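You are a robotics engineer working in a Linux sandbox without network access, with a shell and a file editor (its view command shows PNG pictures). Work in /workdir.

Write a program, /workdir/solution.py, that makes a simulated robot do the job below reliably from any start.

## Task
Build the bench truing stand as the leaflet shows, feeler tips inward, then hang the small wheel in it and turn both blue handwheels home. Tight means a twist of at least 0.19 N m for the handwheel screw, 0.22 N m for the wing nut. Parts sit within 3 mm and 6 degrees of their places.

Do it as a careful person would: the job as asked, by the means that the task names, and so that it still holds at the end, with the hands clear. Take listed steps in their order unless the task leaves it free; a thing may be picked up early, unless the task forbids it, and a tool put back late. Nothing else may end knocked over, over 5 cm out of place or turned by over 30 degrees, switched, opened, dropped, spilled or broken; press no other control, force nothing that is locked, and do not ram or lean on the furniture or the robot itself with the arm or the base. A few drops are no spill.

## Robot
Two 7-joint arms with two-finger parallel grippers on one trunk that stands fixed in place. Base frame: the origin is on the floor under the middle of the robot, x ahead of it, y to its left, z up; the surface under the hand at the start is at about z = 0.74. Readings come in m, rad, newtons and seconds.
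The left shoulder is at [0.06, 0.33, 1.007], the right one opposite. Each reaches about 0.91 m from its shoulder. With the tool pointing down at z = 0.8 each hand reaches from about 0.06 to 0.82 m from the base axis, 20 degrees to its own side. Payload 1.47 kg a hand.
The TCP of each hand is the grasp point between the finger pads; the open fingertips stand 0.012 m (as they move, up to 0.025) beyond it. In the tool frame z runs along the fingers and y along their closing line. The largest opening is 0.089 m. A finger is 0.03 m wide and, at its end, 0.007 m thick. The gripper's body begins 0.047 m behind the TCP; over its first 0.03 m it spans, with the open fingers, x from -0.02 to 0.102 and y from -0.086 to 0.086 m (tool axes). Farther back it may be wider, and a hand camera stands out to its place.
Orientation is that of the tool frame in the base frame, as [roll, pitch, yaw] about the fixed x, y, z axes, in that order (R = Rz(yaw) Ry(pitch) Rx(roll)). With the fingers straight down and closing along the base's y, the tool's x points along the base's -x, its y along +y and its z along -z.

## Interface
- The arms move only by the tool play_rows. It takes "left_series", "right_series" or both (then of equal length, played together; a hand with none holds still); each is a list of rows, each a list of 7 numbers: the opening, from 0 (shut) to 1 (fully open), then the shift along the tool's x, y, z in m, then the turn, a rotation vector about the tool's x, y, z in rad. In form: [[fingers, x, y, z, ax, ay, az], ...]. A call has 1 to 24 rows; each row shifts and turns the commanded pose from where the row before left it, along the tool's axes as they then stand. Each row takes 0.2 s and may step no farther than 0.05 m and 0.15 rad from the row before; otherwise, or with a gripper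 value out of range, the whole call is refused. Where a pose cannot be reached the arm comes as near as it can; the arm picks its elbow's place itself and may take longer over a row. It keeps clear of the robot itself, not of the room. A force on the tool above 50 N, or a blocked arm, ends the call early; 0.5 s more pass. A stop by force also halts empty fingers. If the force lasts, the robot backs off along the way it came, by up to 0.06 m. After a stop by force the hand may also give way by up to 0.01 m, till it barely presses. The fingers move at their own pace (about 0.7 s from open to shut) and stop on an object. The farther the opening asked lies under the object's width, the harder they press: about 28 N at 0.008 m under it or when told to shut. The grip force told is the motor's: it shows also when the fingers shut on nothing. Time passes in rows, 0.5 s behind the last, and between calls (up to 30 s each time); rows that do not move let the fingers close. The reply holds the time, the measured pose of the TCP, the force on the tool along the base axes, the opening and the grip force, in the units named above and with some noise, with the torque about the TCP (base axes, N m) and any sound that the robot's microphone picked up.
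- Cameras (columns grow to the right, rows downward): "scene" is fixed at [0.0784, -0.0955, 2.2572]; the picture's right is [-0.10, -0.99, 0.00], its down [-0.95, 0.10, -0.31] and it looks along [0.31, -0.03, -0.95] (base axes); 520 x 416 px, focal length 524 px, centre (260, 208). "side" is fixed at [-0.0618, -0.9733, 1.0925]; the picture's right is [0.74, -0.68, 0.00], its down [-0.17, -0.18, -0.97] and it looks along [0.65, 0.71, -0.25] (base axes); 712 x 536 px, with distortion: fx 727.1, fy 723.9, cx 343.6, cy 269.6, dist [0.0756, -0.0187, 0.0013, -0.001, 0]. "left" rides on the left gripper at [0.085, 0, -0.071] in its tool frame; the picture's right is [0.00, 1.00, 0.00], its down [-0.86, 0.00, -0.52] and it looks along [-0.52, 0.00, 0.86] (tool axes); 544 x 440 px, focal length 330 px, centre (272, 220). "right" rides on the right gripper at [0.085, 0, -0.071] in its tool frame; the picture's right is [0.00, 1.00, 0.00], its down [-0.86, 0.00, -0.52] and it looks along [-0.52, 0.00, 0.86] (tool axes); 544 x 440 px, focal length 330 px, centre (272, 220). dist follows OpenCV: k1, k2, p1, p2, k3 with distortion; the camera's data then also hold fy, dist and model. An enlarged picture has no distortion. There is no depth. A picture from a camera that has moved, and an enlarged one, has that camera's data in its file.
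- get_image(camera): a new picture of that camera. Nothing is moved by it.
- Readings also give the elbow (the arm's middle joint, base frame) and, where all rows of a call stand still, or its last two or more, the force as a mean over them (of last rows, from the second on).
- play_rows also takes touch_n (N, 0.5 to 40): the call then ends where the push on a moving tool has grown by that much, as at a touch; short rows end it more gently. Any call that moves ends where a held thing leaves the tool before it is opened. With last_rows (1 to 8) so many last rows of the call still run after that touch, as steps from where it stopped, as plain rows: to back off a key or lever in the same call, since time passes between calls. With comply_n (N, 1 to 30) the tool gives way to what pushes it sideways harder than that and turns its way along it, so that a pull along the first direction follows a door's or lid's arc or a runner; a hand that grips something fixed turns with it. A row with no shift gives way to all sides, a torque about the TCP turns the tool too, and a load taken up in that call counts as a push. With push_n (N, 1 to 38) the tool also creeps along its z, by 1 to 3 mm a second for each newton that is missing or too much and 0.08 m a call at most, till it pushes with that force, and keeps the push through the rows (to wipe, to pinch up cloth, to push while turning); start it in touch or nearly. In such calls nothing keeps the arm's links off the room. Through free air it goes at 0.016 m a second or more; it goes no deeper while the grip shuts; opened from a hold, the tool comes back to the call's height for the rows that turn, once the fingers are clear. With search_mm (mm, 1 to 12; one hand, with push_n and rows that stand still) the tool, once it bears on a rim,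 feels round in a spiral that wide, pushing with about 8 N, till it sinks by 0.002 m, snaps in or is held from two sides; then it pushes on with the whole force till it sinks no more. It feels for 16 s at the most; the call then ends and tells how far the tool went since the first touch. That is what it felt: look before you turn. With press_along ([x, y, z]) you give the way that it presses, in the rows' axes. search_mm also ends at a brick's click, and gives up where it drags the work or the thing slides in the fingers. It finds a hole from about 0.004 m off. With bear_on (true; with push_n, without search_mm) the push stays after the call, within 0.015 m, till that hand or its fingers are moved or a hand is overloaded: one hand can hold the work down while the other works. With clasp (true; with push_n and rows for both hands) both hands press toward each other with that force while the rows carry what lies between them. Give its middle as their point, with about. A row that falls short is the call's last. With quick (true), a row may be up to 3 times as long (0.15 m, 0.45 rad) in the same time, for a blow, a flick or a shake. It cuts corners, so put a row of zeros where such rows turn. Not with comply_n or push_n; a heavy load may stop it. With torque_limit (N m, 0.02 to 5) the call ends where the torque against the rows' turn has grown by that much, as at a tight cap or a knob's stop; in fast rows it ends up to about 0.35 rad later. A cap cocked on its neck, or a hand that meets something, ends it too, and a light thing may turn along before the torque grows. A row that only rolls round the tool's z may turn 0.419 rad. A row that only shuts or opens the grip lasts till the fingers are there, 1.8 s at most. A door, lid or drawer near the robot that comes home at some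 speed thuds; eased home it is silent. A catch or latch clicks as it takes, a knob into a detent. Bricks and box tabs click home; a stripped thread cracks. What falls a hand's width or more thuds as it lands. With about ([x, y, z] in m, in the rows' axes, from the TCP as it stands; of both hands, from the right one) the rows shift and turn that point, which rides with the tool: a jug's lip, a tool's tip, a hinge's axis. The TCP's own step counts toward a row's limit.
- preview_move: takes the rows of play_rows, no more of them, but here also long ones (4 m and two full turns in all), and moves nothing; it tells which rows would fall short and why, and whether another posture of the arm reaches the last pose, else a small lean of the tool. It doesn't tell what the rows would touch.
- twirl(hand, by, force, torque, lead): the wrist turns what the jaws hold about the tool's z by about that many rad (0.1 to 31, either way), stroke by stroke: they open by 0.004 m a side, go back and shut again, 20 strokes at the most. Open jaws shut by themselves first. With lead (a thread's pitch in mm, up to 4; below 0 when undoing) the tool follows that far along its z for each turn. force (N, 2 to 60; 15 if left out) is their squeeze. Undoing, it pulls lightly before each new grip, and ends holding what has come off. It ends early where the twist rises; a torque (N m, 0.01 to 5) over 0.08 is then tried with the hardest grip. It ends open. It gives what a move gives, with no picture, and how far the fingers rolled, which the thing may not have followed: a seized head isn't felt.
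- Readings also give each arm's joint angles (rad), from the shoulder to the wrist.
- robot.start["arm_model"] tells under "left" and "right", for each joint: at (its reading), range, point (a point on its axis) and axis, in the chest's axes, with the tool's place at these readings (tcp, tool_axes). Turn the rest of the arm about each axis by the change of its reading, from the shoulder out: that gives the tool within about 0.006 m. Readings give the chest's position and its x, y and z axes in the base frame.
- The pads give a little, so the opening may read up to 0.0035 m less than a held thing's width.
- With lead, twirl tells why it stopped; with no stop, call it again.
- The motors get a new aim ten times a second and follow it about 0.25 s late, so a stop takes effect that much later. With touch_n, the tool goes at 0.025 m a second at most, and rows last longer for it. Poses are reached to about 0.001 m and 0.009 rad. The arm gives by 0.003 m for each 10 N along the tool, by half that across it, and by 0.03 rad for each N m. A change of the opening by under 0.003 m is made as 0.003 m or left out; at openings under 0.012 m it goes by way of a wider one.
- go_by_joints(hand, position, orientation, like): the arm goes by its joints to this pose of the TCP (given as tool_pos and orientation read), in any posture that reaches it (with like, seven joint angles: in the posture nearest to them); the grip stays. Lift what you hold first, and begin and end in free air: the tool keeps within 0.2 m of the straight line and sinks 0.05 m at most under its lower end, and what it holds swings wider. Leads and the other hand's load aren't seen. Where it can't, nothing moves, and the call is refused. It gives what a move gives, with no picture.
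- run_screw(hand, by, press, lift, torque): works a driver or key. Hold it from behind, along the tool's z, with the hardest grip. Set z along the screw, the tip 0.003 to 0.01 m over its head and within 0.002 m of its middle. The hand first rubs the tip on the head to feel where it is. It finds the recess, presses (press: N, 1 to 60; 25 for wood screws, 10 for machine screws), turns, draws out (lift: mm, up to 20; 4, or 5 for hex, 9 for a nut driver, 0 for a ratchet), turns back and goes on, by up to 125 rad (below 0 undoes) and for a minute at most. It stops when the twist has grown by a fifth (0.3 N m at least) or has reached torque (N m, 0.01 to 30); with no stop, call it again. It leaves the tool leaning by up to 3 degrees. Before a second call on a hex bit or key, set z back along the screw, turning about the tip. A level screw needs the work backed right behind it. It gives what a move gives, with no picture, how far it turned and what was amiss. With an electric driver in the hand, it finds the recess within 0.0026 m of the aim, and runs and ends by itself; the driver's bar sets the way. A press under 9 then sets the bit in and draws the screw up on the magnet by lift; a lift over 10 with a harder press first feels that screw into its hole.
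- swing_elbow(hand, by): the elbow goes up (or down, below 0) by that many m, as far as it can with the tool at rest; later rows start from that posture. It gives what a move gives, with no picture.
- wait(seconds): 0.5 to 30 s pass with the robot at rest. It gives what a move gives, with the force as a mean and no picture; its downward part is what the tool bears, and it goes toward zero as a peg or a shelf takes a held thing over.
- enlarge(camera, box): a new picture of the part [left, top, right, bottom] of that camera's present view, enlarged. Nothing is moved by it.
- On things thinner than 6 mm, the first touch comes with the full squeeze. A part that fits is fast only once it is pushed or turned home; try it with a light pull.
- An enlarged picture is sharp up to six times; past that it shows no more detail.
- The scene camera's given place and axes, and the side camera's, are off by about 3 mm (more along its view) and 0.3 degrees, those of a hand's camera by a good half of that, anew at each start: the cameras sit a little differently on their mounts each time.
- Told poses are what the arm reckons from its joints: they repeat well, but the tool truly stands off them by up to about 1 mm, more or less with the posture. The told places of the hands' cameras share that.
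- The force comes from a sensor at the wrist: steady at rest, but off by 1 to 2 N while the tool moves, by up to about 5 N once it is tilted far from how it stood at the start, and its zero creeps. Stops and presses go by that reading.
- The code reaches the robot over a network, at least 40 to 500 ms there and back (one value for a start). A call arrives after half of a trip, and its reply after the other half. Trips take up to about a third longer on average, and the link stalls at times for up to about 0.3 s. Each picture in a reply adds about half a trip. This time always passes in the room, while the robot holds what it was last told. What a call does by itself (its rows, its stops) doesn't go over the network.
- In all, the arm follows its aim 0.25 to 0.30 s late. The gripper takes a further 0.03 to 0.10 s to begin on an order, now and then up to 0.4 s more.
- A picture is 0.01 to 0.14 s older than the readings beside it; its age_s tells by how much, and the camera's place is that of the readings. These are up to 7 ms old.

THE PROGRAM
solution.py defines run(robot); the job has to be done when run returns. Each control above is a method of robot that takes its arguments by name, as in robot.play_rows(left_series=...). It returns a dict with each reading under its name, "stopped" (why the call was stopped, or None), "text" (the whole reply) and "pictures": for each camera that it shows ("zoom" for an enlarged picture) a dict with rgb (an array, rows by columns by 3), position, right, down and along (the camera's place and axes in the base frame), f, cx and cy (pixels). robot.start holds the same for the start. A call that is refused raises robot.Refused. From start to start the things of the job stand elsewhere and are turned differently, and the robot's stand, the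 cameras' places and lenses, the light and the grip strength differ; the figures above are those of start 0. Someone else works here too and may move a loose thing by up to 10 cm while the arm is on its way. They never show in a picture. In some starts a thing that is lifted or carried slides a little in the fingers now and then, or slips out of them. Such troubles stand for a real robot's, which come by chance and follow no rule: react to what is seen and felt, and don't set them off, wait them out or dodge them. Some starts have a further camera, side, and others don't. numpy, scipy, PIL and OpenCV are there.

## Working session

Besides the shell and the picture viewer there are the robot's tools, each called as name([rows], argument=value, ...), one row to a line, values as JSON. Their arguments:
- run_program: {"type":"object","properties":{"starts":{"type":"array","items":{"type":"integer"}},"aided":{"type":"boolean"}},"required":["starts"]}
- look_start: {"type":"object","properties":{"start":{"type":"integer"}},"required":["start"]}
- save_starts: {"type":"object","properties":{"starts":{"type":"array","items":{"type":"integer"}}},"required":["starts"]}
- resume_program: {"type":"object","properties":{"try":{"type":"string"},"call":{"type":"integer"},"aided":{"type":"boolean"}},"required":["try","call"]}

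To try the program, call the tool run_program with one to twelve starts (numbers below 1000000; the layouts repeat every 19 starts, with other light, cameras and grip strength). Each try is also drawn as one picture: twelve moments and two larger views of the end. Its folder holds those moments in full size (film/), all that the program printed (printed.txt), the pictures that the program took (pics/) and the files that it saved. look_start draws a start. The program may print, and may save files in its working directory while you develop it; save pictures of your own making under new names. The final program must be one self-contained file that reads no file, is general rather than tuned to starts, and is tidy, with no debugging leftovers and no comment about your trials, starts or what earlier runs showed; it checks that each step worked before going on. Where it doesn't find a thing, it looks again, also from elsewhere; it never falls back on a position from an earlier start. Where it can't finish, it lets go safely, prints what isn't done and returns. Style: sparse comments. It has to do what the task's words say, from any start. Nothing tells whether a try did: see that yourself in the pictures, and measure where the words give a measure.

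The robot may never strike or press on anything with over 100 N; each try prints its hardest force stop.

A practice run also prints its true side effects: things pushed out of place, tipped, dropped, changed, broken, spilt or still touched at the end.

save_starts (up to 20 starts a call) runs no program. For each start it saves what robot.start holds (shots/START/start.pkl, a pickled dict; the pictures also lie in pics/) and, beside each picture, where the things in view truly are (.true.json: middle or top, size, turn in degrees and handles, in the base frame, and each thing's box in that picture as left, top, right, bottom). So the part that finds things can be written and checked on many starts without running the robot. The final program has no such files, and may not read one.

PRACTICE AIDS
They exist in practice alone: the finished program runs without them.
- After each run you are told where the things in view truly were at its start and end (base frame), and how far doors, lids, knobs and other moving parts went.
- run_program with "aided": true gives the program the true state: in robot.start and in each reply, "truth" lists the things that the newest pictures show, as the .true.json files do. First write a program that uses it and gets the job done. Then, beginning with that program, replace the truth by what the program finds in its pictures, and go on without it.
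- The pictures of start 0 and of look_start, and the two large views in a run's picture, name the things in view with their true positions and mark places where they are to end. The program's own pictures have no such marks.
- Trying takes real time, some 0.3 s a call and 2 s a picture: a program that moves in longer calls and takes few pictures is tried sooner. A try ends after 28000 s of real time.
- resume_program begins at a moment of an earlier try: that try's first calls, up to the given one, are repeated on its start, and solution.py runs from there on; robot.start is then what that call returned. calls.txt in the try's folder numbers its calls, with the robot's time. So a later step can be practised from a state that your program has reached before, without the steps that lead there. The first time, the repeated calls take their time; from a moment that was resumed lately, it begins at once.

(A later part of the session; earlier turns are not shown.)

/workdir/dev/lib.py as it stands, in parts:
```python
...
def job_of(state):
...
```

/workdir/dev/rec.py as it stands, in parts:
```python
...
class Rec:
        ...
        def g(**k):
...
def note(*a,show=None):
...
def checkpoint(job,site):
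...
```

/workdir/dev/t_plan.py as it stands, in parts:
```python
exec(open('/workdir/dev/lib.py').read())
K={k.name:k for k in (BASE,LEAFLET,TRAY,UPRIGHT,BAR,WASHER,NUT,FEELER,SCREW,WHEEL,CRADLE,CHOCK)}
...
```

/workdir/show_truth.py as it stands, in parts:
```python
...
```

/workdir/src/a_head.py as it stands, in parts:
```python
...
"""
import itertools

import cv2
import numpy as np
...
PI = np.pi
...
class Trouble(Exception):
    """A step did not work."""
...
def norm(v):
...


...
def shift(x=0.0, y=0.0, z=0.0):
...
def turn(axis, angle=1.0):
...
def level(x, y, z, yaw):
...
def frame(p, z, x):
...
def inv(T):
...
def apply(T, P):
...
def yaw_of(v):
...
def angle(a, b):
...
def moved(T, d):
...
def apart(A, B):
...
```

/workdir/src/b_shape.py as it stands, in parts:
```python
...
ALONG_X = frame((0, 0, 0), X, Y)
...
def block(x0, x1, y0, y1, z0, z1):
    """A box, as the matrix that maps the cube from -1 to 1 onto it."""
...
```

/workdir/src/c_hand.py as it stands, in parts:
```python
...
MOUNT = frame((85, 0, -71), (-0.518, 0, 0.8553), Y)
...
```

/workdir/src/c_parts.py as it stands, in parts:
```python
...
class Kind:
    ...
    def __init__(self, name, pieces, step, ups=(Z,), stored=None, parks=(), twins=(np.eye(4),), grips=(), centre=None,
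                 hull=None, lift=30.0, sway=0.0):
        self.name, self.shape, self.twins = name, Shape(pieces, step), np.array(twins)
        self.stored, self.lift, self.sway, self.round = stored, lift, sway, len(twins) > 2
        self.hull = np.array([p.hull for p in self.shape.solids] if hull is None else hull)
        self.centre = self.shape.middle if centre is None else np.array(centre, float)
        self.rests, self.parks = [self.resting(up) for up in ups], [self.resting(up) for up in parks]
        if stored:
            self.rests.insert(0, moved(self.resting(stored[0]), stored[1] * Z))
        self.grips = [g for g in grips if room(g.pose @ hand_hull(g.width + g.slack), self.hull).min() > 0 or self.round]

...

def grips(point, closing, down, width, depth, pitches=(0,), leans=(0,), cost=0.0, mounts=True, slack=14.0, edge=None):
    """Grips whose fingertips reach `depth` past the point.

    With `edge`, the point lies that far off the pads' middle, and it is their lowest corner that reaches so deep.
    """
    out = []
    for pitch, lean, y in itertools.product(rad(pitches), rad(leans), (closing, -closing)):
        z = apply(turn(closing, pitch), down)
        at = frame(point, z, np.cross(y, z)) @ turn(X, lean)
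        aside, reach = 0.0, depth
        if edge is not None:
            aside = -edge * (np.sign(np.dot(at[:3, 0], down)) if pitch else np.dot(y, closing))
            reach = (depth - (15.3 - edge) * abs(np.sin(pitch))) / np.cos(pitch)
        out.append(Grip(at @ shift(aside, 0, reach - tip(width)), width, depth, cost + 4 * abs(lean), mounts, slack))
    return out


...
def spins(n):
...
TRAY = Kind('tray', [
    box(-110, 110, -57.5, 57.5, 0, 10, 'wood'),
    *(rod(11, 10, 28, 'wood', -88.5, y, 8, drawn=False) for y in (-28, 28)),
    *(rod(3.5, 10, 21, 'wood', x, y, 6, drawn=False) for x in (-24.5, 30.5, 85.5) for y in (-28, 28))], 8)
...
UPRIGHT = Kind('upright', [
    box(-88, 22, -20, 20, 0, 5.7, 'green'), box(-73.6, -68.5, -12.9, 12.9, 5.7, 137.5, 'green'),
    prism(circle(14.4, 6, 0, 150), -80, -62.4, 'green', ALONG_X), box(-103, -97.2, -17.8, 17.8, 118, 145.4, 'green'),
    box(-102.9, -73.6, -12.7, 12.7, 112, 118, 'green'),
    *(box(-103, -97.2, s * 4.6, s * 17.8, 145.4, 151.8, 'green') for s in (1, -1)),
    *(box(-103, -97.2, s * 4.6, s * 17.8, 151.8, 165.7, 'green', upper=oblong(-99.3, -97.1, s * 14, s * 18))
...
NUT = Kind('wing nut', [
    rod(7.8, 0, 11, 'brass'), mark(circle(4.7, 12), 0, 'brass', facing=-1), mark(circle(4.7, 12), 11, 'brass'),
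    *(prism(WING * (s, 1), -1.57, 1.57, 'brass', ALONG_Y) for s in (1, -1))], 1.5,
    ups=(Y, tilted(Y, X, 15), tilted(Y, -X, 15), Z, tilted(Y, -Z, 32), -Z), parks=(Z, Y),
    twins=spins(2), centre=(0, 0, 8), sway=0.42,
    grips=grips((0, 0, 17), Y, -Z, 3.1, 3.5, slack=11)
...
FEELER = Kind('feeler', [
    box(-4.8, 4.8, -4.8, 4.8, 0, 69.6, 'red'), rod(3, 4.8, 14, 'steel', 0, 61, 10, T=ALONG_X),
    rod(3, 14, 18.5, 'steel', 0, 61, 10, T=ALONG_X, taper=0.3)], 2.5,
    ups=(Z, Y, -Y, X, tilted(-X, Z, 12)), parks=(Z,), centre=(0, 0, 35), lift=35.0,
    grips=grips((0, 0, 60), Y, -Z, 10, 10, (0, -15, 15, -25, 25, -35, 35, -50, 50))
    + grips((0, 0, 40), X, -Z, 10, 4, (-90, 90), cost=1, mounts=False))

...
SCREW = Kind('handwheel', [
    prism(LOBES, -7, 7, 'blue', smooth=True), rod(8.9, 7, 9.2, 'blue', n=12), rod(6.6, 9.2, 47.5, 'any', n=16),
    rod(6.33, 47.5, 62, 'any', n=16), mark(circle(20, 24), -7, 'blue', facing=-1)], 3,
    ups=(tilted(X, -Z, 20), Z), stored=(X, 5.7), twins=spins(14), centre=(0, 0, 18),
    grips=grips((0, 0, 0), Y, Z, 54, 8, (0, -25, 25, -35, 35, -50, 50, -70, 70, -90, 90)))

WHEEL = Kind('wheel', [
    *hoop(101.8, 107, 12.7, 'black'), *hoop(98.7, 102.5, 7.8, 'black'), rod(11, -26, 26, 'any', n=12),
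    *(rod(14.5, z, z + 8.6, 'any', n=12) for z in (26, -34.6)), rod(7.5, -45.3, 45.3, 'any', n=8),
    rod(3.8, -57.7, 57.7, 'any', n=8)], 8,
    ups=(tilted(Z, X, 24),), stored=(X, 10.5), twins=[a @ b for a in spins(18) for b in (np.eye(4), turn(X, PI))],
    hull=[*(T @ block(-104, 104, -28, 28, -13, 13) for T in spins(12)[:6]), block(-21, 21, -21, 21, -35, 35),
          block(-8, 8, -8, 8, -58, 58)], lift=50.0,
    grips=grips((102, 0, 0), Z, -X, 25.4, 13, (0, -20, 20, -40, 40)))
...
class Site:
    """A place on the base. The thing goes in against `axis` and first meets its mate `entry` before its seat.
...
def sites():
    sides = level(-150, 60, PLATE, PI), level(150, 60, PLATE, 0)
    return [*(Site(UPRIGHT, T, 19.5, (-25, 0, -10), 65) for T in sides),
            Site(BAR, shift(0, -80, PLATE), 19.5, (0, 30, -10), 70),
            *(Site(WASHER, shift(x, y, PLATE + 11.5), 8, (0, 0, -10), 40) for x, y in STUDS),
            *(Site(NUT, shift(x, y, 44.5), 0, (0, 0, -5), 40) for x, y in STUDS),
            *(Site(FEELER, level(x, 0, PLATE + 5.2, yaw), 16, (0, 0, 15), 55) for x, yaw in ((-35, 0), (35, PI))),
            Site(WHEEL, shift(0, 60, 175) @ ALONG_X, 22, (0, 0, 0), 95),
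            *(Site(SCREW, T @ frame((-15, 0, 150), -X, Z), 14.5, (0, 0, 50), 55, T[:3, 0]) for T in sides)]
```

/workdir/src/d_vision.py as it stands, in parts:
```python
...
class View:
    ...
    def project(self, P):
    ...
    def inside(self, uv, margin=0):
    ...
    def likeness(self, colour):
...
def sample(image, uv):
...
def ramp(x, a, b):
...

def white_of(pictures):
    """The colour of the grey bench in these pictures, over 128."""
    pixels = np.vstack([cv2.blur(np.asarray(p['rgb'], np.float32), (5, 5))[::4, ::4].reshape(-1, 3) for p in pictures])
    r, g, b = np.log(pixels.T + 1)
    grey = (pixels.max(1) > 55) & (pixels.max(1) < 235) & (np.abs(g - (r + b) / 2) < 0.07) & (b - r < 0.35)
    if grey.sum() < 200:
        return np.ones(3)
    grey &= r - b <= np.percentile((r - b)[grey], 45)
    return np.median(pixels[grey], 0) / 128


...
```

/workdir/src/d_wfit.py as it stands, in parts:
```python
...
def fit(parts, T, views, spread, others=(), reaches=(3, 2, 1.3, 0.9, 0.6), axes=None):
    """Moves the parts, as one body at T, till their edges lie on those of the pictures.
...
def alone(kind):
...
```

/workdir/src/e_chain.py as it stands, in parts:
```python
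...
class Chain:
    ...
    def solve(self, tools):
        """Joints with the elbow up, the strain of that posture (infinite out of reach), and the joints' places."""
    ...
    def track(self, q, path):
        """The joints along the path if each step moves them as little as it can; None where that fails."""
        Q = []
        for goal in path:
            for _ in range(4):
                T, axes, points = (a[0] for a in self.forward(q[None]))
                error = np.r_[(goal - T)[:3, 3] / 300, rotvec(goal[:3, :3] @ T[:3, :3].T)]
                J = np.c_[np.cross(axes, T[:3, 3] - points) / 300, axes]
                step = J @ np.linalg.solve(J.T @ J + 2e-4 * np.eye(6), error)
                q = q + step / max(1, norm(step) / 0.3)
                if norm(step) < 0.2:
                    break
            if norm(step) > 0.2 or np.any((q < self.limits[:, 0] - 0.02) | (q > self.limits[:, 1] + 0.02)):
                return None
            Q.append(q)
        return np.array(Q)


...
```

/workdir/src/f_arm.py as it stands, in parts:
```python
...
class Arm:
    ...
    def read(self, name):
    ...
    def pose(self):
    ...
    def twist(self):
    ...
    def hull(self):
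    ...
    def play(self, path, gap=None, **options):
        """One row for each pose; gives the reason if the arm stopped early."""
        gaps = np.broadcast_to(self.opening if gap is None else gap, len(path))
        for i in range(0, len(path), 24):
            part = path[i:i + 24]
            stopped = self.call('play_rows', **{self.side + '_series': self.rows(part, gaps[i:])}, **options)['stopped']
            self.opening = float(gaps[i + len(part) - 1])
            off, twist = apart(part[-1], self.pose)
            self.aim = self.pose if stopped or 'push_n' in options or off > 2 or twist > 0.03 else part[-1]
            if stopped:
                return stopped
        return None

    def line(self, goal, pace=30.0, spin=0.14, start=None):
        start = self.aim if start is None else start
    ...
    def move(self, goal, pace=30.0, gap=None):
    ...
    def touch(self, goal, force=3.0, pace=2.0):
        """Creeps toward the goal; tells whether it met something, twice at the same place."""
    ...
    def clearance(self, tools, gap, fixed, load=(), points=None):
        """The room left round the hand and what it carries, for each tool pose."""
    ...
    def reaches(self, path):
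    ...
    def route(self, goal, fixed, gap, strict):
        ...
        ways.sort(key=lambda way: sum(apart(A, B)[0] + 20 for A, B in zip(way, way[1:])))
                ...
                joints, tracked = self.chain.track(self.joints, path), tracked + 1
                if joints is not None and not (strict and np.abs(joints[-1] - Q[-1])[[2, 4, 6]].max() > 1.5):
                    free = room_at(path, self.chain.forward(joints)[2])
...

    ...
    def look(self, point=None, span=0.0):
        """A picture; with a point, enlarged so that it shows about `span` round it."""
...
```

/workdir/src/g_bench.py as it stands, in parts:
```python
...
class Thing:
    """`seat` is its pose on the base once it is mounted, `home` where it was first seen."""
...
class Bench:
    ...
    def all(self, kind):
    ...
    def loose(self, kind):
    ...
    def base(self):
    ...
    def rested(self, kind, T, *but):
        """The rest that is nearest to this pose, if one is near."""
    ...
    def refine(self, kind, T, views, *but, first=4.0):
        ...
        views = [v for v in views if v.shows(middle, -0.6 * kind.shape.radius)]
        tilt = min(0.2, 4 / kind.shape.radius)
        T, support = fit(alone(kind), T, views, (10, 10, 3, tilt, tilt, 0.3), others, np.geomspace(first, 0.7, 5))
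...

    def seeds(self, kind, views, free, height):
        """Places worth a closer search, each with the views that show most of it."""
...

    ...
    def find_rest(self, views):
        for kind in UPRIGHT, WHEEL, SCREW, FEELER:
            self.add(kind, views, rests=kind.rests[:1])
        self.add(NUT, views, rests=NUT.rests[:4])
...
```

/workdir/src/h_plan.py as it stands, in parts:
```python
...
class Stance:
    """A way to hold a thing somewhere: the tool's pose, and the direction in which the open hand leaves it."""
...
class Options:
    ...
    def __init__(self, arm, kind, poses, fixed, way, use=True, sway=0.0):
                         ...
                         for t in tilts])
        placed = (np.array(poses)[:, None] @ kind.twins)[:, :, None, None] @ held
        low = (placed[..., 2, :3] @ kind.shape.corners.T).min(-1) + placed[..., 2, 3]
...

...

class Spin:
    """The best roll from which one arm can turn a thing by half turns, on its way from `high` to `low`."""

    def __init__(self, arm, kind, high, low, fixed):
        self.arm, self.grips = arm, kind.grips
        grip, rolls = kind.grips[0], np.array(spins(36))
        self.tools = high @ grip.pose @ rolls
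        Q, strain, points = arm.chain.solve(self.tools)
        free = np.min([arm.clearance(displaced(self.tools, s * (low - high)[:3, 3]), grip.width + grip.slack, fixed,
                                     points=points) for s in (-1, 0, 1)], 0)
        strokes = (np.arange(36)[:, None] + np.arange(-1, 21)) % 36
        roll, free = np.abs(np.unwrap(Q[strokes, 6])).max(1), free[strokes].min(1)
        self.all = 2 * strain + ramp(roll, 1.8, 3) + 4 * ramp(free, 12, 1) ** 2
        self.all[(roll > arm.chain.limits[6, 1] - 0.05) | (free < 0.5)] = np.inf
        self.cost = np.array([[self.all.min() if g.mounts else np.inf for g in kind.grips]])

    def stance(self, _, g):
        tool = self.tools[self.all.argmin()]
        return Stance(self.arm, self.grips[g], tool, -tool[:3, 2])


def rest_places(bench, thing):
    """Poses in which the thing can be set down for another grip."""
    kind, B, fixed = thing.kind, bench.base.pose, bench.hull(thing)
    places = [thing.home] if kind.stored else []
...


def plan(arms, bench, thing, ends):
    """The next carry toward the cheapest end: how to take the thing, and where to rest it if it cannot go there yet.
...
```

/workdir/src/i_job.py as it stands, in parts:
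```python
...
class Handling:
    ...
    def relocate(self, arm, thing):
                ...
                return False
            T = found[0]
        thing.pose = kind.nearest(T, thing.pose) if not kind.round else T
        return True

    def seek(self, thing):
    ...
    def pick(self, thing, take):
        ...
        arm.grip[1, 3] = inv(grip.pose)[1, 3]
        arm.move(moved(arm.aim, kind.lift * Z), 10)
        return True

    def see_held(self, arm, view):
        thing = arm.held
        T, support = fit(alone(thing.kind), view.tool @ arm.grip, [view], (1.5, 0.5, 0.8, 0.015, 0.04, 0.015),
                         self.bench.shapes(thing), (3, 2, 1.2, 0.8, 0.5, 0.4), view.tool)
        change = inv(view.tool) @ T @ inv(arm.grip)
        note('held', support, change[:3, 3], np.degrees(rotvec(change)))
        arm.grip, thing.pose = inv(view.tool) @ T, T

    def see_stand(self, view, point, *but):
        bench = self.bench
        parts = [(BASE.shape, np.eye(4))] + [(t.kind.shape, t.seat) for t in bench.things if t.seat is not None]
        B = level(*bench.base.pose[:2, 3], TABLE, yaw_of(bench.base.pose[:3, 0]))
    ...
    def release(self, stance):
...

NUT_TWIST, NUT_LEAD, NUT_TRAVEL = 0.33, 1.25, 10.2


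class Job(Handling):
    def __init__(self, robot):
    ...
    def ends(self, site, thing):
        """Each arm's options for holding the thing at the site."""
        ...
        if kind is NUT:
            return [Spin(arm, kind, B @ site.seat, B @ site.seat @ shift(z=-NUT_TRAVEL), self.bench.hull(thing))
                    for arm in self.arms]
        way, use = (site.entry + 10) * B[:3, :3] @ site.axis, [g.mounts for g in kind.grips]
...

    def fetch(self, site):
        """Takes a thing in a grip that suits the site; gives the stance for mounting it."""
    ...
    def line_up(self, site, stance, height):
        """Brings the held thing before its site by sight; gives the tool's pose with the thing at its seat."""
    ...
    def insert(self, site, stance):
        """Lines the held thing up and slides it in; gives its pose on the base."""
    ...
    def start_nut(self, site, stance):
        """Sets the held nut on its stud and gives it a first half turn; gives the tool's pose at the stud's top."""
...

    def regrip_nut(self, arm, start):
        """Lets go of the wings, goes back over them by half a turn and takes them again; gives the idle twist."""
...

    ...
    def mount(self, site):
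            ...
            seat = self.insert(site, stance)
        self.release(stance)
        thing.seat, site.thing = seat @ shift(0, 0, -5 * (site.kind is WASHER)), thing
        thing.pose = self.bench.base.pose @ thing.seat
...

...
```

```bash
cd /workdir && ./lg 020 170 | grep -v 'stroke 3.1[3-6].*False'
```

```text
[370 0s] resumed 721.40 721.40
[370 0s] === site 8
[370 0s] plan wing nut right 28 False
[374 732s] elbow [-0.31 -0.54 -0.17  2.12 -0.09  1.55  0.33]
[378 736s] relocate wing nut 0.75 [ 0.87 -0.01  0.48] [-0.    0.01 -0.01]
[384 744s] gripped wing nut 40.10 22.1 [ 0.17  0.11 -0.18] [ 0.8 -0.4  0.4]
[390 756s] held 0.75 [-0.29 -0.19  1.54] [-0.08 -2.88  0.2 ]
[393 761s] set down True [ 0.16 -0.4   0.21] [1.3 0.3 0.5]
[396 764s] relocate wing nut 0.62 [0.13 3.5  0.  ] [-0.02 -0.01 -0.09]
[396 764s] plan wing nut left 0 True
[397 766s] elbow [ 1.18  0.48  0.07  1.87 -0.74  1.09 -0.89]
[401 775s] elbow [ 0.01 -0.59 -0.4   2.11 -0.21  1.58  0.46]
[406 784s] relocate wing nut 0.59 [0.49 2.04 0.03] [ 0.02 -0.01 -0.23]
[413 792s] gripped wing nut 4.10 21.5 [ 0.44 -0.33  0.09] [ 1.1 -0.1  0. ]
[417 799s] held 0.34 [ 0.14 -0.1  -0.19] [ 0.07 -0.52 -0.09]
[417 799s] stand 0.62 [-0.44 -0.53 -0.66] [-0.   -0.01 -0.13]
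[417 799s] aim [-1.09 -0.32 -0.5 ]
[424 811s] started [ 0.09  0.42 -4.6 ] [-0.5  0.4  4.7] 0.02
[462 934s]   reply play_rows stopped in row 4 (left hand): the torque grew by the amount asked  
[462 934s] stroke 0.36 -1.28 [-0.05 -0.05 -0.15] [1.6 0.3 0.1] -0.170 True
[463 935s] stroke 0.40 -1.35 [-0.05 -0.05 -0.14] [ 2.   0.  -0.2] 0.270 False
[464 936s] stroke 0.43 -1.36 [-0.05 -0.05 -0.13] [ 1.1 -0.2 -0.2] 0.251 False
[465 938s] stroke 0.47 -1.37 [-0.05 -0.05 -0.13] [ 0.1 -0.4 -0.3] 0.261 False
[466 939s] stroke 0.50 -1.37 [-0.05  0.05 -0.22] [ 1.1 -0.2  0. ] 0.441 False
[469 942s] stand 0.58 [ 0.26  0.21 -1.1 ] [-0.01  0.   -0.04]
[469 942s] mounted 0.49 [-0.59 -0.06  0.37] [-0.28  0.15  0.51]
[469 942s] === site 9
[469 942s] plan feeler right 4 True
[473 948s] elbow [-0.13 -0.56 -0.3   2.12 -0.16  1.57  0.41]
[477 953s] relocate feeler 0.34 [-1.39 -1.24 -5.1 ] [-1.26 -1.05  8.41]
[477 953s] plan feeler right 4 True
[478 956s] elbow [ 0.43 -0.3  -0.64  2.56  0.12  0.84 -1.72]
[481 959s] relocate feeler 0.54 [-0.24 -1.19  0.02] [ 0.02  0.06 -0.4 ]
[488 968s] gripped feeler 9.90 24.3 [-0.07  0.41 -0.45] [0.4 0.3 0.1]
[493 975s] held 0.49 [-0.99 -0.17 -0.72] [-0.09  0.33  0.13]
[493 975s] stand 0.55 [ 1.81 -1.53 -0.08] [ 0.   -0.    0.05]
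[493 975s] aim [ 2.72 -0.34  0.55]
[499 984s] in 0.45 [ 0.38 -0.55  0.45] [-0.3  0.1  0.1]
[502 987s] stand 0.65 [0.52 0.3  0.25] [ 0.03 -0.03 -0.06]
[502 987s] mounted 0.63 [-2.52 -0.12  4.46] [0.1  0.88 0.41]
[502 987s] === site 10
[502 987s] plan feeler right 4 True
[506 993s] relocate feeler 0.28 [1.24 1.21 0.  ] [-0.02  0.01  4.29]
[506 993s] plan feeler right 5 True
[509 996s] relocate feeler 0.59 [ 1.6  -0.81 -0.27] [-0.63 -2.69  1.77]
[516 1004s] gripped feeler 9.90 24.1 [-0.37  0.32  0.34] [-0.3  0.  -0.4]
[521 1011s] held 0.63 [ 1.54 -0.16  0.89] [-0.16 -0.19 -0.  ]
[521 1011s] stand 0.52 [-0.37 -0.63 -0.93] [0.05 0.03 0.35]
[521 1011s] aim [-0.62 -2.05 -0.01]
[527 1018s] in 14.01 [ 0.31 -3.26 14.01] [0.5 0.  0.2]
[528 1025s]   reply play_rows stopped in row 2 (right hand): it sank and bears again, or is held from two sides  
[528 1025s] felt -1.99 [ 0.71  0.74 -1.99] [ 0.1 -0.2  0.8]
[531 1028s] stand 0.68 [0.32 0.72 0.64] [ 0.05  0.03 -0.25]
[531 1028s] mounted 0.78 [ 2.99 -0.17  1.32] [-0.06 -1.4  -0.05]
[531 1028s] === site 11
[531 1028s] plan wheel left 6 True
[537 1036s] relocate wheel 0.66 [0.01 0.42 0.7 ] [ 0.12  0.03 -0.  ]
[545 1048s] gripped wheel 25.80 24.3 [ 0.3  -0.15  0.47] [0.1 0.5 0.5]
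[550 1056s] held 0.23 [0.32 0.13 0.13] [-0.31 -0.1  -0.24]
[550 1056s] stand 0.46 [-1.61  1.52 -1.04] [ 0.01 -0.01  0.03]
[550 1056s] aim [-2.64  1.77 -1.32]
[556 1065s] in 10.32 [-0.04  0.11 10.32] [ 1.3 -0.1 -2.4]
[560 1073s] wiggled 10.02 [-0.64  0.01 10.02] [ 1.7  0.3 -2.5]
[564 1075s] held 0.26 [ 0.78 -0.06  0.3 ] [-0.54 -0.04 -0.48]
[564 1075s] stand 0.52 [-0.25  0.37 -1.48] [ 0.02 -0.02  0.13]
[564 1075s] aim [-0.91  0.46  0.07]
[570 1084s] in 8.83 [-0.19  0.64  8.83] [ 1.1 -0.1 -2.3]
[573 1091s] wiggled 9.03 [-0.79  0.44  9.03] [ 1.8 -0.6 -2.7]
[577 1094s] held 0.22 [-0.66  0.13 -0.32] [-0.16  0.63 -0.14]
[577 1094s] stand 0.54 [-0.03 -0.07 -1.36] [ 0.02 -0.01  0.03]
[577 1094s] aim [ 0.89 -0.38  0.78]
[583 1103s] in 8.62 [ 0.2  -0.33  8.62] [ 1.3 -0.2 -2.7]
[587 1111s] wiggled 8.42 [ 0.1  -0.53  8.42] [ 1.2 -0.2 -2.6]
[591 1114s] held 0.19 [-0.14  0.   -0.06] [-0.44  0.04 -0.05]
[591 1114s] stand 0.54 [-0.1  -0.05 -1.45] [ 0.02 -0.02  0.  ]
[591 1114s] aim [0.21 0.09 0.34]
[597 1122s] in 9.67 [ 1.08 -0.4   9.66] [ 0.7  0.  -2.6]
[600 1129s] wiggled 9.77 [ 1.18 -0.7   9.76] [ 1.2 -0.3 -2.4]
[601 1131s] Traceback (most recent call last):
  File "solution.py", line 1772, in run
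  File "solution.py", line 1706, in work
  File "solution.py", line 1690, in mount
  File "solution.py", line 1632, in insert
<run_path>.Trouble: the wheel does not go in
```

```bash
cd /workdir && ./mm 3 0.8 '020*/ov_0477*' '020*/ov_0481*' '020*/ov_0502*' '020*/ov_0521*' '020*/ov_0537*' '020*/ov_0591*'
```

```text
['ov_0477_relocate.png', 'ov_0481_relocate.png', 'ov_0502_mounted.png', 'ov_0521_aim.png', 'ov_0537_relocate.png', 'ov_0591_aim.png']
```

View /tmp/m.png

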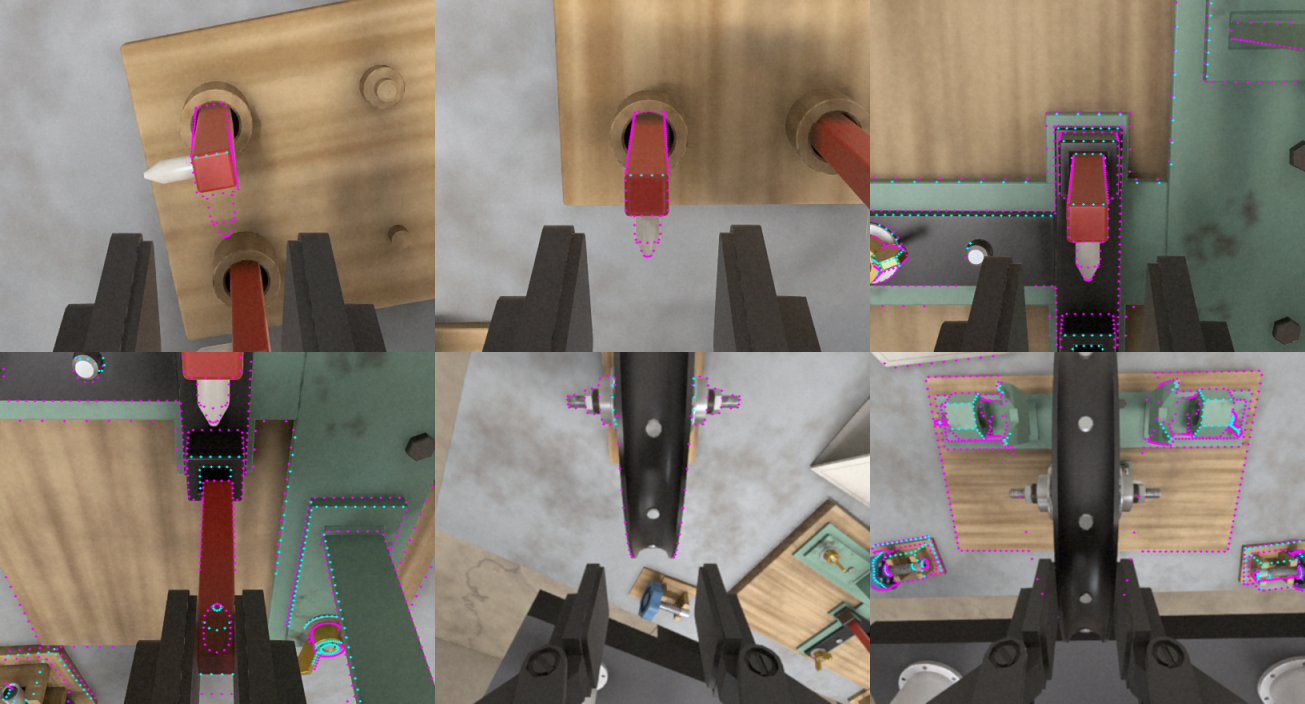

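View /workdir/runs/020_start11/film.png

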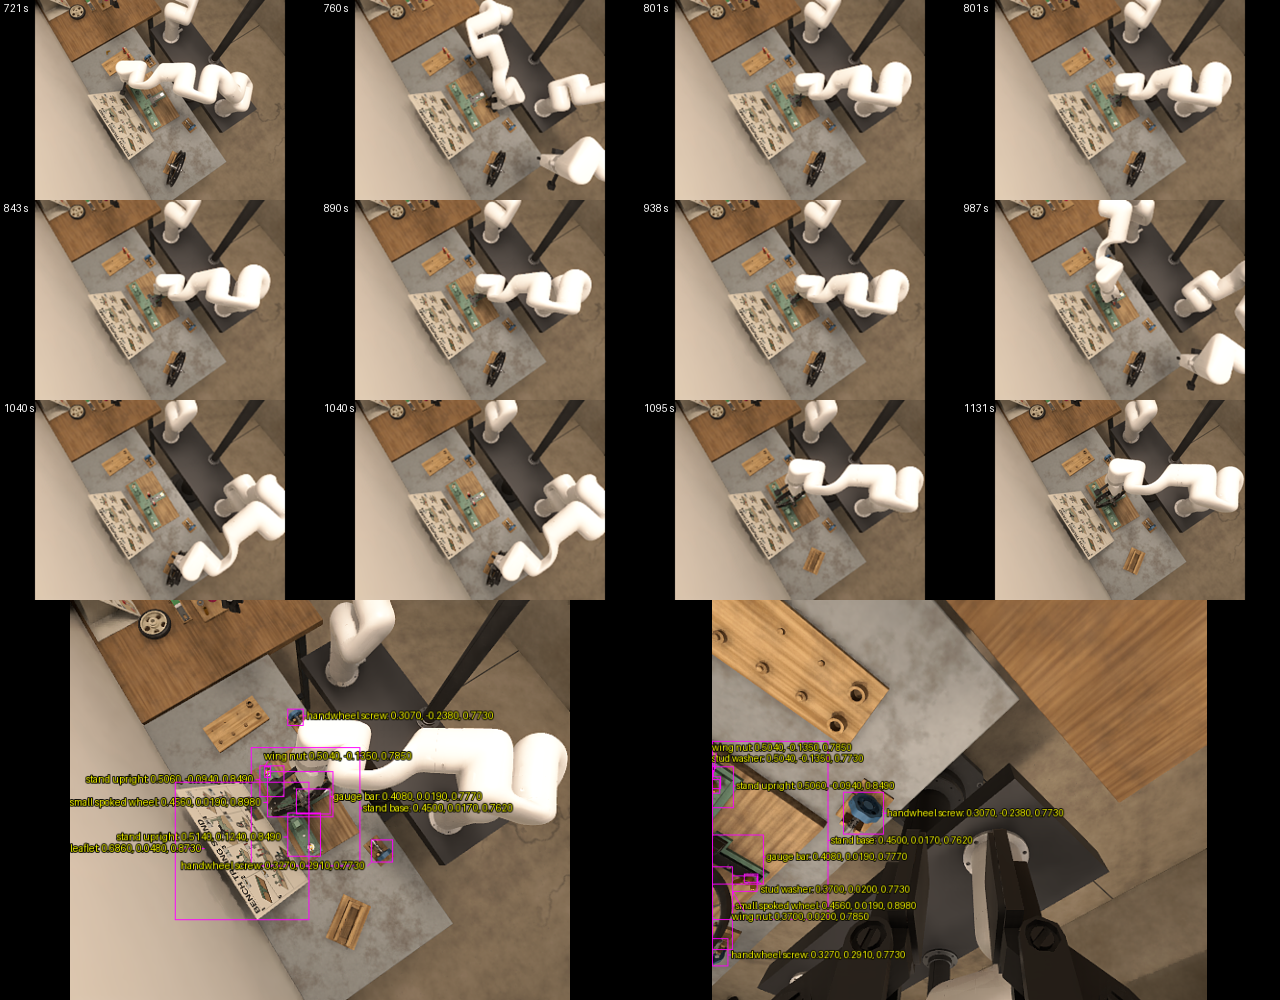

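```bash
cd /workdir && ./mm 3 0.8 '020*/ov_0506*' '020*/ov_0509*' '020*/ov_0531*'; python3 show_truth.py 0 1 8 9 13 | grep -i 'feeler\|board' | cut -c1-150 | head -20
```

```text
['ov_0506_relocate.png', 'ov_0509_relocate.png', 'ov_0531_mounted.png']
bar(433 -578 152); screw(448 -412 -169)(532 197 -15); feeler(541 -523 0)(541 -467 0); cradle(448 -418 -87); wheel(720 303 157); base(550 -122 -86); up
bar(286 -393 171); screw(294 349 -18)(305 -211 -161); leaflet(597 90 -90); feeler(396 -371 -3)(399 -315 -3); wheel(516 465 175); base(369 45 -91); upr
bar(316 -371 1); screw(276 -221 168)(288 320 28); leaflet(643 49 -91); feeler(465 -399 27)(490 -449 27); wheel(478 469 147); base(409 41 -90); upright
bar(388 -345 -108); screw(369 -199 -163)(395 375 3); feeler(491 -323 0)(491 -267 0); cradle(370 -206 -81); wheel(620 472 170); base(523 107 -89); upri
bar(346 -424 10); screw(326 -286 178)(342 263 32); feeler(484 -385 8)(492 -440 8); wheel(615 358 -169); base(418 -9 -79); upright(483 -256 0)(569 237 
```

View /tmp/m.png

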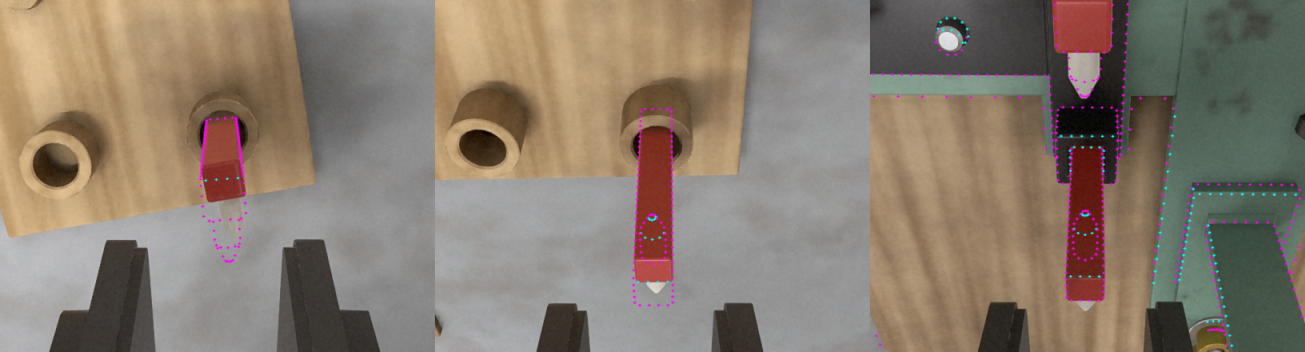

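```bash
cd /workdir && python3 - <<'E'
p='src/c_parts.py'; s=open(p).read()
s=s.replace('''    grips=grips((0, 0, 60), Y, -Z, 10, 10, (0, -15, 15, -25, 25, -35, 35, -50, 50))
''','''    grips=[g for g in grips((0, 0, 60), Y, -Z, 10, 10, (0, -15, 15, -30, 30, -45, 45))
           if angle((g.pose @ MOUNT)[:3, 3] - 60 * Z, Z) > 0.4]
''')
s=s.replace('''                 hull=None, lift=30.0, sway=0.0):''','''                 hull=None, lift=30.0, sway=0.0, hangs=False):''')
s=s.replace('''        self.hull = np.array([p.hull''','''        self.turns = self.twins[:1] if hangs else self.twins
        self.hull = np.array([p.hull''')
s=s.replace("block(-8, 8, -8, 8, -58, 58)], lift=50.0,","block(-8, 8, -8, 8, -58, 58)], lift=50.0, hangs=True,")
s=s.replace("Site(WHEEL, shift(0, 60, 175) @ ALONG_X,","Site(WHEEL, frame((0, 60, 175), X, Z),")
open(p,'w').write(s)

p='src/h_plan.py'; s=open(p).read()
s=s.replace("@ kind.twins)[:, :, None, None] @ held","@ kind.turns)[:, :, None, None] @ held")
old=s[s.index("class Spin:"):s.index("def rest_places(")]
new='''class Spin:
    """The best strokes, of one of these lengths, by which an arm can turn a thing home from the pose T."""

    def __init__(self, arm, kind, T, fixed):
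        self.arm, self.grips, grip = arm, kind.grips, kind.grips[0]
        tools = T @ grip.pose @ np.array(spins(36))
        Q, strain, points = arm.chain.solve(tools)
        free = np.min([arm.clearance(tools @ shift(z=z), grip.width + grip.slack, fixed, points=points)
                       for z in (-20, 0, kind.thread.travel)], 0)
        best = np.inf, 0, 0
        for steps in kind.thread.strokes:
            swept = (np.arange(36)[:, None] + np.arange(-1, steps + 2)) % 36
            roll, least = np.abs(np.unwrap(Q[swept, 6])).max(1), free[swept].min(1)
            cost = 2 * strain + ramp(roll, 1.8, 3) + 4 * ramp(least, 12, 1) ** 2 + 40 / steps - 2
            cost[(roll > arm.chain.limits[6, 1] - 0.05) | (least < 0.5)] = np.inf
            best = min(best, (cost.min(), cost.argmin(), steps))
        self.tool, self.stroke, self.least = tools[best[1]], best[2] * PI / 18, best[0]
        self.cost = np.array([[self.least if g.mounts else np.inf for g in kind.grips]])

    def stance(self, _=0, g=0):
        return Stance(self.arm, self.grips[g], self.tool, -self.tool[:3, 2])


'''
s=s.replace(old,new).replace("The best strokes, of one of these lengths, by which","The best strokes by which")
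open(p,'w').write(s)

p='src/c_parts.py'; s=open(p).read()
s=s.replace("sway=0.0, hangs=False):","sway=0.0, hangs=False, thread=None):")
s=s.replace("        self.turns = self.twins[:1] if hangs else self.twins\n","        self.turns, self.thread = self.twins[:1] if hangs else self.twins, thread\n")
s=s.replace('''def grips(point''','''# The twist to aim for, the strokes in steps of ten degrees, and how far the open hand draws back between strokes.
Thread = namedtuple('Thread', 'lead travel twist strokes clear')


def grips(point''')
s=s.replace("twins=spins(2), centre=(0, 0, 8), sway=0.42,","twins=spins(2), centre=(0, 0, 8), sway=0.42, thread=Thread(1.25, 10.8, 0.33, (18,), 11),")
s=s.replace("twins=spins(14), centre=(0, 0, 18),\n","twins=spins(14), centre=(0, 0, 18),\n    thread=Thread(2.0, 20, 0.3, (30, 26, 22, 18, 13, 9), 0),\n")
open(p,'w').write(s)
p='src/a_head.py'; s=open(p).read()
s=s.replace("import itertools\n","import itertools\nfrom collections import namedtuple\n")
open(p,'w').write(s)

p='src/e_chain.py'; s=open(p).read()
s=s.replace("as little as it can; None where that fails.","as little as it can, as far as that works.")
s=s.replace("                return None\n            Q.append(q)\n        return np.array(Q)","                break\n            Q.append(q)\n        return np.reshape(Q, (-1, 7))")
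open(p,'w').write(s)
p='src/f_arm.py'; s=open(p).read()
s=s.replace("if joints is not None and not (strict","if len(joints) == len(path) and not (strict")
open(p,'w').write(s)

p='src/g_bench.py'; s=open(p).read()
old=s[s.index("        tilt = min(0.2"):s.index("    def seeds(")]
new='''        tilt, reaches, best = min(0.2, 4 / kind.shape.radius), np.geomspace(first, 0.7, 5), []
        for spread in (10, 10, 0.1, 0.002, 0.002, 0.3), (10, 10, 3, tilt, tilt, 0.3), (5, 5, 0.1, 0.002, 0.002, 0.2):
            flat = spread[2] < 1
            guess = self.rested(kind, T, *but) if flat else T
            if guess is not None:
                T, support = fit(alone(kind), guess, views, spread, others, reaches[2 * bool(best):])
                best.append((support + 0.08 * flat, support, T))
        return max(best, key=lambda c: c[0])[1:]

'''
s=s.replace(old,new)
s=s.replace('''        for kind in UPRIGHT, WHEEL, SCREW, FEELER:
''','''        for tray, y in itertools.product(self.all(TRAY), (-28, 28)):
            T = tray.pose @ level(-88.5, y, 10, PI)
            seen = [share_of('red', view, apply(T, [(0, 0, 35), (0, 0, 45), (0, 0, 55)])) for view in views]
            if max(seen) > 0.6 and all(norm(t.pose[:3, 3] - T[:3, 3]) > 15 for t in self.all(FEELER)):
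                self.things.append(Thing(FEELER, T))
        for kind in UPRIGHT, WHEEL, SCREW, FEELER:
''')
open(p,'w').write(s)
p='src/d_vision.py'; s=open(p).read()
s=s.replace('''def white_of(''','''def share_of(colour, view, points):
    uv = view.project(points)
    return float(np.mean(sample(view.likeness(colour), uv[None]) * view.inside(uv)))


def white_of(''')
open(p,'w').write(s)

p='src/i_job.py'; s=open(p).read()
s=s.replace("NUT_TWIST, NUT_LEAD, NUT_TRAVEL = 0.33, 1.25, 10.2\n\n\n","").replace("NUT_TWIST, NUT_LEAD, NUT_TRAVEL = 0.33, 1.25, 10.2\n\n","")
s=s.replace('''            return [Spin(arm, kind, B @ site.seat, B @ site.seat @ shift(z=-NUT_TRAVEL), self.bench.hull(thing))
                    for arm in self.arms]''','''            return [Spin(arm, kind, B @ site.seat, self.bench.hull(thing)) for arm in self.arms]''')
old=s[s.index("    def regrip_nut"):s.index("        self.release(stance)\n        thing.seat")]
new='''    def regrip(self, arm, start, stroke):
        """Lets go, rolls back to the start of the stroke and takes hold again; gives the idle twist."""
        grip, clear = arm.held.kind.grips[0], arm.held.kind.thread.clear
        gap, high = grip.width + grip.slack, start @ shift(z=-clear)
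        arm.play([arm.aim, *([arm.aim @ shift(z=-clear / 2), arm.aim @ shift(z=-clear)] if clear else [])], gap)
        arm.aim, idle = arm.pose, arm.twist
        path = [high @ turn(Z, a) for a in np.linspace(stroke, 0, int(stroke / 0.41) + 2)]
        path += [high, start @ shift(z=-clear / 2), start, start, start] if clear else [start, start]
        if arm.play(path, [gap] * (len(path) - 1) + [max(grip.width - 14, 0)]) or not -3 < arm.gap - grip.width < 3:
            raise Trouble(f'the {arm.held.kind.name} is not where it was')
        return idle

    def run_home(self, arm, top, stroke, roll, idle=0.0):
        """Turns the held thing, which is on its thread, till it is tight.

        `top` is the tool's pose at the thread's beginning and a stroke's start, `roll` how far it has come from that.
        """
        thread, axis = arm.held.kind.thread, top[:3, 2]
        start, taken, snug = pose(arm.pose[:3, 3], top[:3, :3]), arm.pose, 0
        for _ in range(90):
            if roll > stroke - 0.04:
                chord = (arm.pose - taken)[:3, 3]
                off = (taken - start)[:3, 3] + (chord + np.cross(axis, chord) / np.tan(stroke / 2)) / 2
                start = moved(start, np.clip(off - axis * (off @ axis), -1, 1))
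                roll, idle, taken = 0.0, self.regrip(arm, start, stroke), arm.pose
            left = thread.travel - (start - top)[:3, 3] @ axis
            if snug:
                came, stopped = arm.roll(0.05, 0.03)
            else:
                near = left < 1.5 + thread.lead * stroke / (2 * PI)
                came, stopped = arm.roll(stroke - roll, 0.15 if near else 0.4, thread.lead, torque_limit=0.13)
            roll, start = roll + came, moved(start, thread.lead * came / (2 * PI) * axis)
            note('stroke', roll, left, (inv(start) @ arm.pose)[:3, 3], arm.force @ start[:3, :3], '%.3f' % (arm.twist - idle), arm.gap, bool(stopped))
            if arm.twist - idle > thread.twist:
                if left > 3.5:
                    break
                return
            snug = 3 if stopped or arm.twist - idle > 0.12 else max(snug - 1, 0)
        raise Trouble(f'the {arm.held.kind.name} does not come tight')

    def mount(self, site):
        stance = self.fetch(site)
        arm, thing = stance.arm, stance.arm.held
        if site.kind is NUT:
            self.run_home(arm, self.start_nut(site, stance), PI, PI)
            seat = level(*site.seat[:2, 3], site.seat[2, 3] - NUT.thread.travel,
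                         yaw_of((inv(self.bench.base.pose) @ arm.pose @ arm.grip)[:3, 0]))
        else:
            seat = self.insert(site, stance)
'''
s=s.replace(old,new)
s=s.replace('''        arm.move(moved(arm.aim, kind.lift * Z), 10)
        return True
''','''        arm.move(moved(arm.aim, kind.lift * Z), 10)
        if kind is FEELER:
            self.see_tip(arm)
        return True

    def see_tip(self, arm):
        """Tells by its red face whether the held feeler's tip is on the camera's side."""
        view = arm.look(apply(arm.pose @ arm.grip, 50 * Z), 30)
        side = np.sign(apply(inv(view.tool @ arm.grip), view.eye)[0])
        red = share_of('red', view, apply(view.tool @ arm.grip, [(side * x, 0, 61) for x in (10, 12, 14)]))
        note('tip', side, red, show=(view, [(FEELER.shape, view.tool @ arm.grip)]))
        if (red > 0.5) == (side > 0):
            arm.grip = arm.grip @ turn(Z, PI)
''')
s=s.replace('''            T = found[0]
''','''            T = found[0]
            if kind is FEELER and T[2, 2] > 0.9:
                T = min((T @ spin for spin in spins(4)), key=lambda U: apart(U, thing.pose)[1])
''')
open(p,'w').write(s)
E
cat > dev/x3.py <<'E'
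site=job.sites[11]; job.mount(site)
site=job.sites[12]; checkpoint(job,site)
stance=job.fetch(site); arm=stance.arm; axis=job.bench.base.pose[:3,:3]@site.axis
tool=job.line_up(site,stance,site.entry+2.5)
checkpoint(job,'screwover')
met=arm.touch(moved(tool,-12*axis),3,1.5)
note('touch',met,(arm.pose-tool)[:3,3],(arm.pose-tool)[:3,3]@axis,arm.force,arm.joints)
arm.look(apply(arm.pose@arm.grip,(0,0,40)),60)
E
echo '{"state":"020_start11/state_11_531.pkl","script":"x3.py"}' > dev/conf.json && python3 build.py dev/rec.py && python3 -c "import solution" && cat > /tmp/d.py <<'E'
exec(open('/workdir/dev/lib.py').read())
job=job_of('020*/state_11_*')
for k in (11,12,13):
    site=job.sites[k]; goal=(job.bench.base.pose@site.seat)[:3,3]; th=min(job.bench.loose(site.kind),key=lambda t:norm(t.middle-goal))
    E=job.ends(site,th); print(np.array([o.cost[0] for o in E])); take,put,place=plan(job.arms,job.bench,th,np.array([o.cost[0] for o in E])); print(take.arm.side,site.kind.grips.index(take.grip),take.tool[:3,2],put)
    if k>11: print([(s.least,s.stroke) for s in [Spin(a,SCREW,job.bench.base.pose@site.seat,job.bench.hull(th)) for a in job.arms]])
    th.seat=site.seat; th.pose=job.bench.base.pose@site.seat
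E
python3 /tmp/d.py
```

```text
[[0.27 1.33  inf  inf 0.15 1.09  inf  inf 0.24 1.18]
 [0.27 0.99  inf  inf 0.15 0.7   inf  inf 0.24 1.18]]
left 5 [-0.29 -0.18 -0.94] None
[[2.22 2.22 0.62 0.58 0.58 0.62 0.48 0.43 0.43 0.48 0.23 0.23 0.23 0.23 0.06 0.06 0.06 0.06 0.   0.   0.   0.  ]
 [ inf  inf  inf  inf  inf  inf  inf  inf  inf  inf  inf  inf  inf  inf 2.58 0.41 0.41 2.58 0.94 0.1  0.1  0.94]]
left 14 [-0.36 -0.39 -0.85] None
[(np.float64(0.7313983363901184), 3.8397243543875246), (inf, 0.0)]
[[ inf  inf  inf  inf  inf  inf  inf  inf  inf  inf 2.97 1.04 1.04 2.97 1.87 0.15 0.15 1.87 0.35 0.   0.   0.35]
 [2.62 2.62 0.62 0.58 0.58 0.62 0.48 0.43 0.43 0.48 0.23 0.23 0.23 0.23 0.06 0.06 0.06 0.06 0.   0.   0.   0.  ]]
left 19 [-0.  0. -1.] None
[(inf, 0.0), (np.float64(0.9430053824397504), 3.8397243543875246)]
```

resume_program(try="020_start11", call=531)

```text
start 11: the program ran to its end; ended at 1153 s after 81 calls; force stops 0; side effects: ts screw2 is still touched; picture: runs/021_start11/film.png
truly, at the start (base frame, m): stand base middle [0.449, 0.017, 0.762], turned -92.0 degrees; stand upright middle [0.549, -0.217, 0.823], turned -4.0 degrees; stand upright middle [0.5, 0.27, 0.823], turned 21.0 degrees; stud washer middle [0.586, -0.332, 0.759], turned -86.0 degrees; stud washer middle [0.531, -0.336, 0.759], turned -86.0 degrees; stud washer middle [0.476, -0.339, 0.759], turned -86.0 degrees; gauge bar middle [0.318, -0.402, 0.751], turned -1.0 degrees; rim feeler middle [0.416, -0.399, 0.785], turned 4.0 degrees; rim feeler middle [0.412, -0.343, 0.785], turned 4.0 degrees; small spoked wheel middle [0.555, 0.456, 0.858], turned -148.0 degrees; wing nut middle [0.528, -0.471, 0.748], turned -157.0 degrees; wing nut middle [0.443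, -0.225, 0.748], turned 179.0 degrees; wing nut middle [0.651, -0.252, 0.748], turned -116.0 degrees; handwheel screw middle [0.307, -0.238, 0.773], turned -169.0 degrees; handwheel screw middle [0.327, 0.291, 0.773], turned 14.0 degrees; wing nut board middle [0.503, -0.365, 0.754], turned -86.0 degrees
truly, at the end (base frame, m): stand base middle [0.45, 0.017, 0.762], turned -92.0 degrees; stand upright middle [0.506, -0.094, 0.849], turned 89.0 degrees; stand upright middle [0.514, 0.124, 0.849], turned -100.0 degrees; stud washer middle [0.37, 0.02, 0.773], turned -43.0 degrees; stud washer middle [0.515, 0.164, 0.773], turned -63.0 degrees; stud washer middle [0.504, -0.135, 0.773], turned -31.0 degrees; gauge bar middle [0.408, 0.019, 0.777], turned -93.0 degrees; rim feeler middle [0.448, -0.025, 0.807], turned 87.0 degrees; rim feeler middle [0.451, 0.045, 0.807], turned 88.0 degrees; small spoked wheel middle [0.51, 0.014, 0.916], turned 178.0 degrees; wing nut middle [0.37, 0.02, 0.785], turned -163.0 degrees; wing nut middle [0.515, 0.165, 0.785], turned 78.0 degrees; wing nut middle [0.504, -0.135, 0.785], turned -146.0 degrees; handwheel screw middle [0.307, -0.238, 0.773], turned -169.0 degrees; handwheel screw middle [0.514, 0.137, 0.913], turned 1.0 degrees; leaflet middle [0.686, 0.048, 0.873], turned -88.0 degrees
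```

```bash
cd /workdir && ./lg 021 170; ./mm 3 0.8 '021*/ov_*' ; ls runs/021*/pics | tail -2
```

```text
[531 0s] resumed 1027.70 1027.70
[531 0s] plan wheel left 5 True
[538 1038s] relocate wheel 0.54 [0.02 1.1  0.59] [0.08 0.05 0.  ]
[545 1047s] gripped wheel 25.50 23.6 [ 0.3  -0.41 -0.69] [ 1.1  0.  -0.1]
[546 1049s] unwind [-0.04  0.48 -0.36  1.24  0.22  1.8   0.17]
[555 1070s] held 0.52 [-0.24  0.09 -0.05] [-0.1  -0.75 -0.22]
[555 1070s] stand 0.41 [-1.24  1.14 -1.15] [ 0.02  0.03 -0.12]
[555 1070s] aim [-2.42  1.37 -0.12]
[561 1080s] in 2.32 [-0.27  0.    2.32] [ 1.4  0.  -3.3]
[564 1086s] wiggled 2.32 [-0.27  0.1   2.32] [ 1.2 -0.2 -2.2]
[566 1089s] elbow [-1.27 -1.16  1.19  1.78  1.11  1.49  3.06]
[566 1089s] unwind [-1.27 -1.16  1.19  1.78  1.11  1.49  3.06]
[569 1092s] held 0.53 [-0.02  0.1  -0.13] [ 0.22  0.7  -0.04]
[569 1092s] stand 0.42 [-0.    0.16 -1.34] [0.02 0.02 0.09]
[569 1092s] aim [ 0.    0.03 -0.11]
[576 1103s] in 6.41 [-0.39  0.56  6.41] [ 0.1  0.9 -3.9]
[579 1110s] wiggled 0.71 [ 0.11 -0.14  0.71] [ 1.2  0.6 -2.8]
[582 1112s] stand 0.45 [-0.15 -0.24 -1.47] [-0.01  0.04 -0.03]
[582 1112s] mounted 0.61 [0.86 1.63 0.05] [0.32 0.11 0.02]
[582 1112s] === site 12
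[582 1112s] plan handwheel left 14 True
[583 1114s] elbow [-1.22 -1.19  1.12  1.8   1.1   1.52  3.07]
[583 1114s] unwind [-1.22 -1.19  1.12  1.8   1.1   1.52  3.07]
[591 1130s] relocate handwheel 0.46 [ 0.01  0.38 -0.58] [-3.65 -0.   -0.  ]
[600 1141s] gripped handwheel 54.10 21.2 [-0.09 -0.63  0.54] [ 0.6 -0.2 -0.4]
[605 1146s] held 0.53 [ 0.74 -0.26 -0.26] [ 0.22  1.24 -0.48]
[605 1146s] stand 0.56 [-0.48  0.29 -0.72] [-0.05  0.03  0.3 ]
[605 1146s] aim [-1.27  0.72 -0.14]
[609 1150s] === site screwover
[611 1153s] touch True [ 0.25 14.56 -0.17] 14.55 [ 1.1  0.6 -1.7] [ 0.16  0.05  0.06  2.13  0.39  0.94 -1.62]
['ov_0538_relocate.png', 'ov_0555_aim.png', 'ov_0569_aim.png', 'ov_0582_mounted.png', 'ov_0591_relocate.png', 'ov_0605_aim.png']
679_zoom.json
679_zoom.png
```

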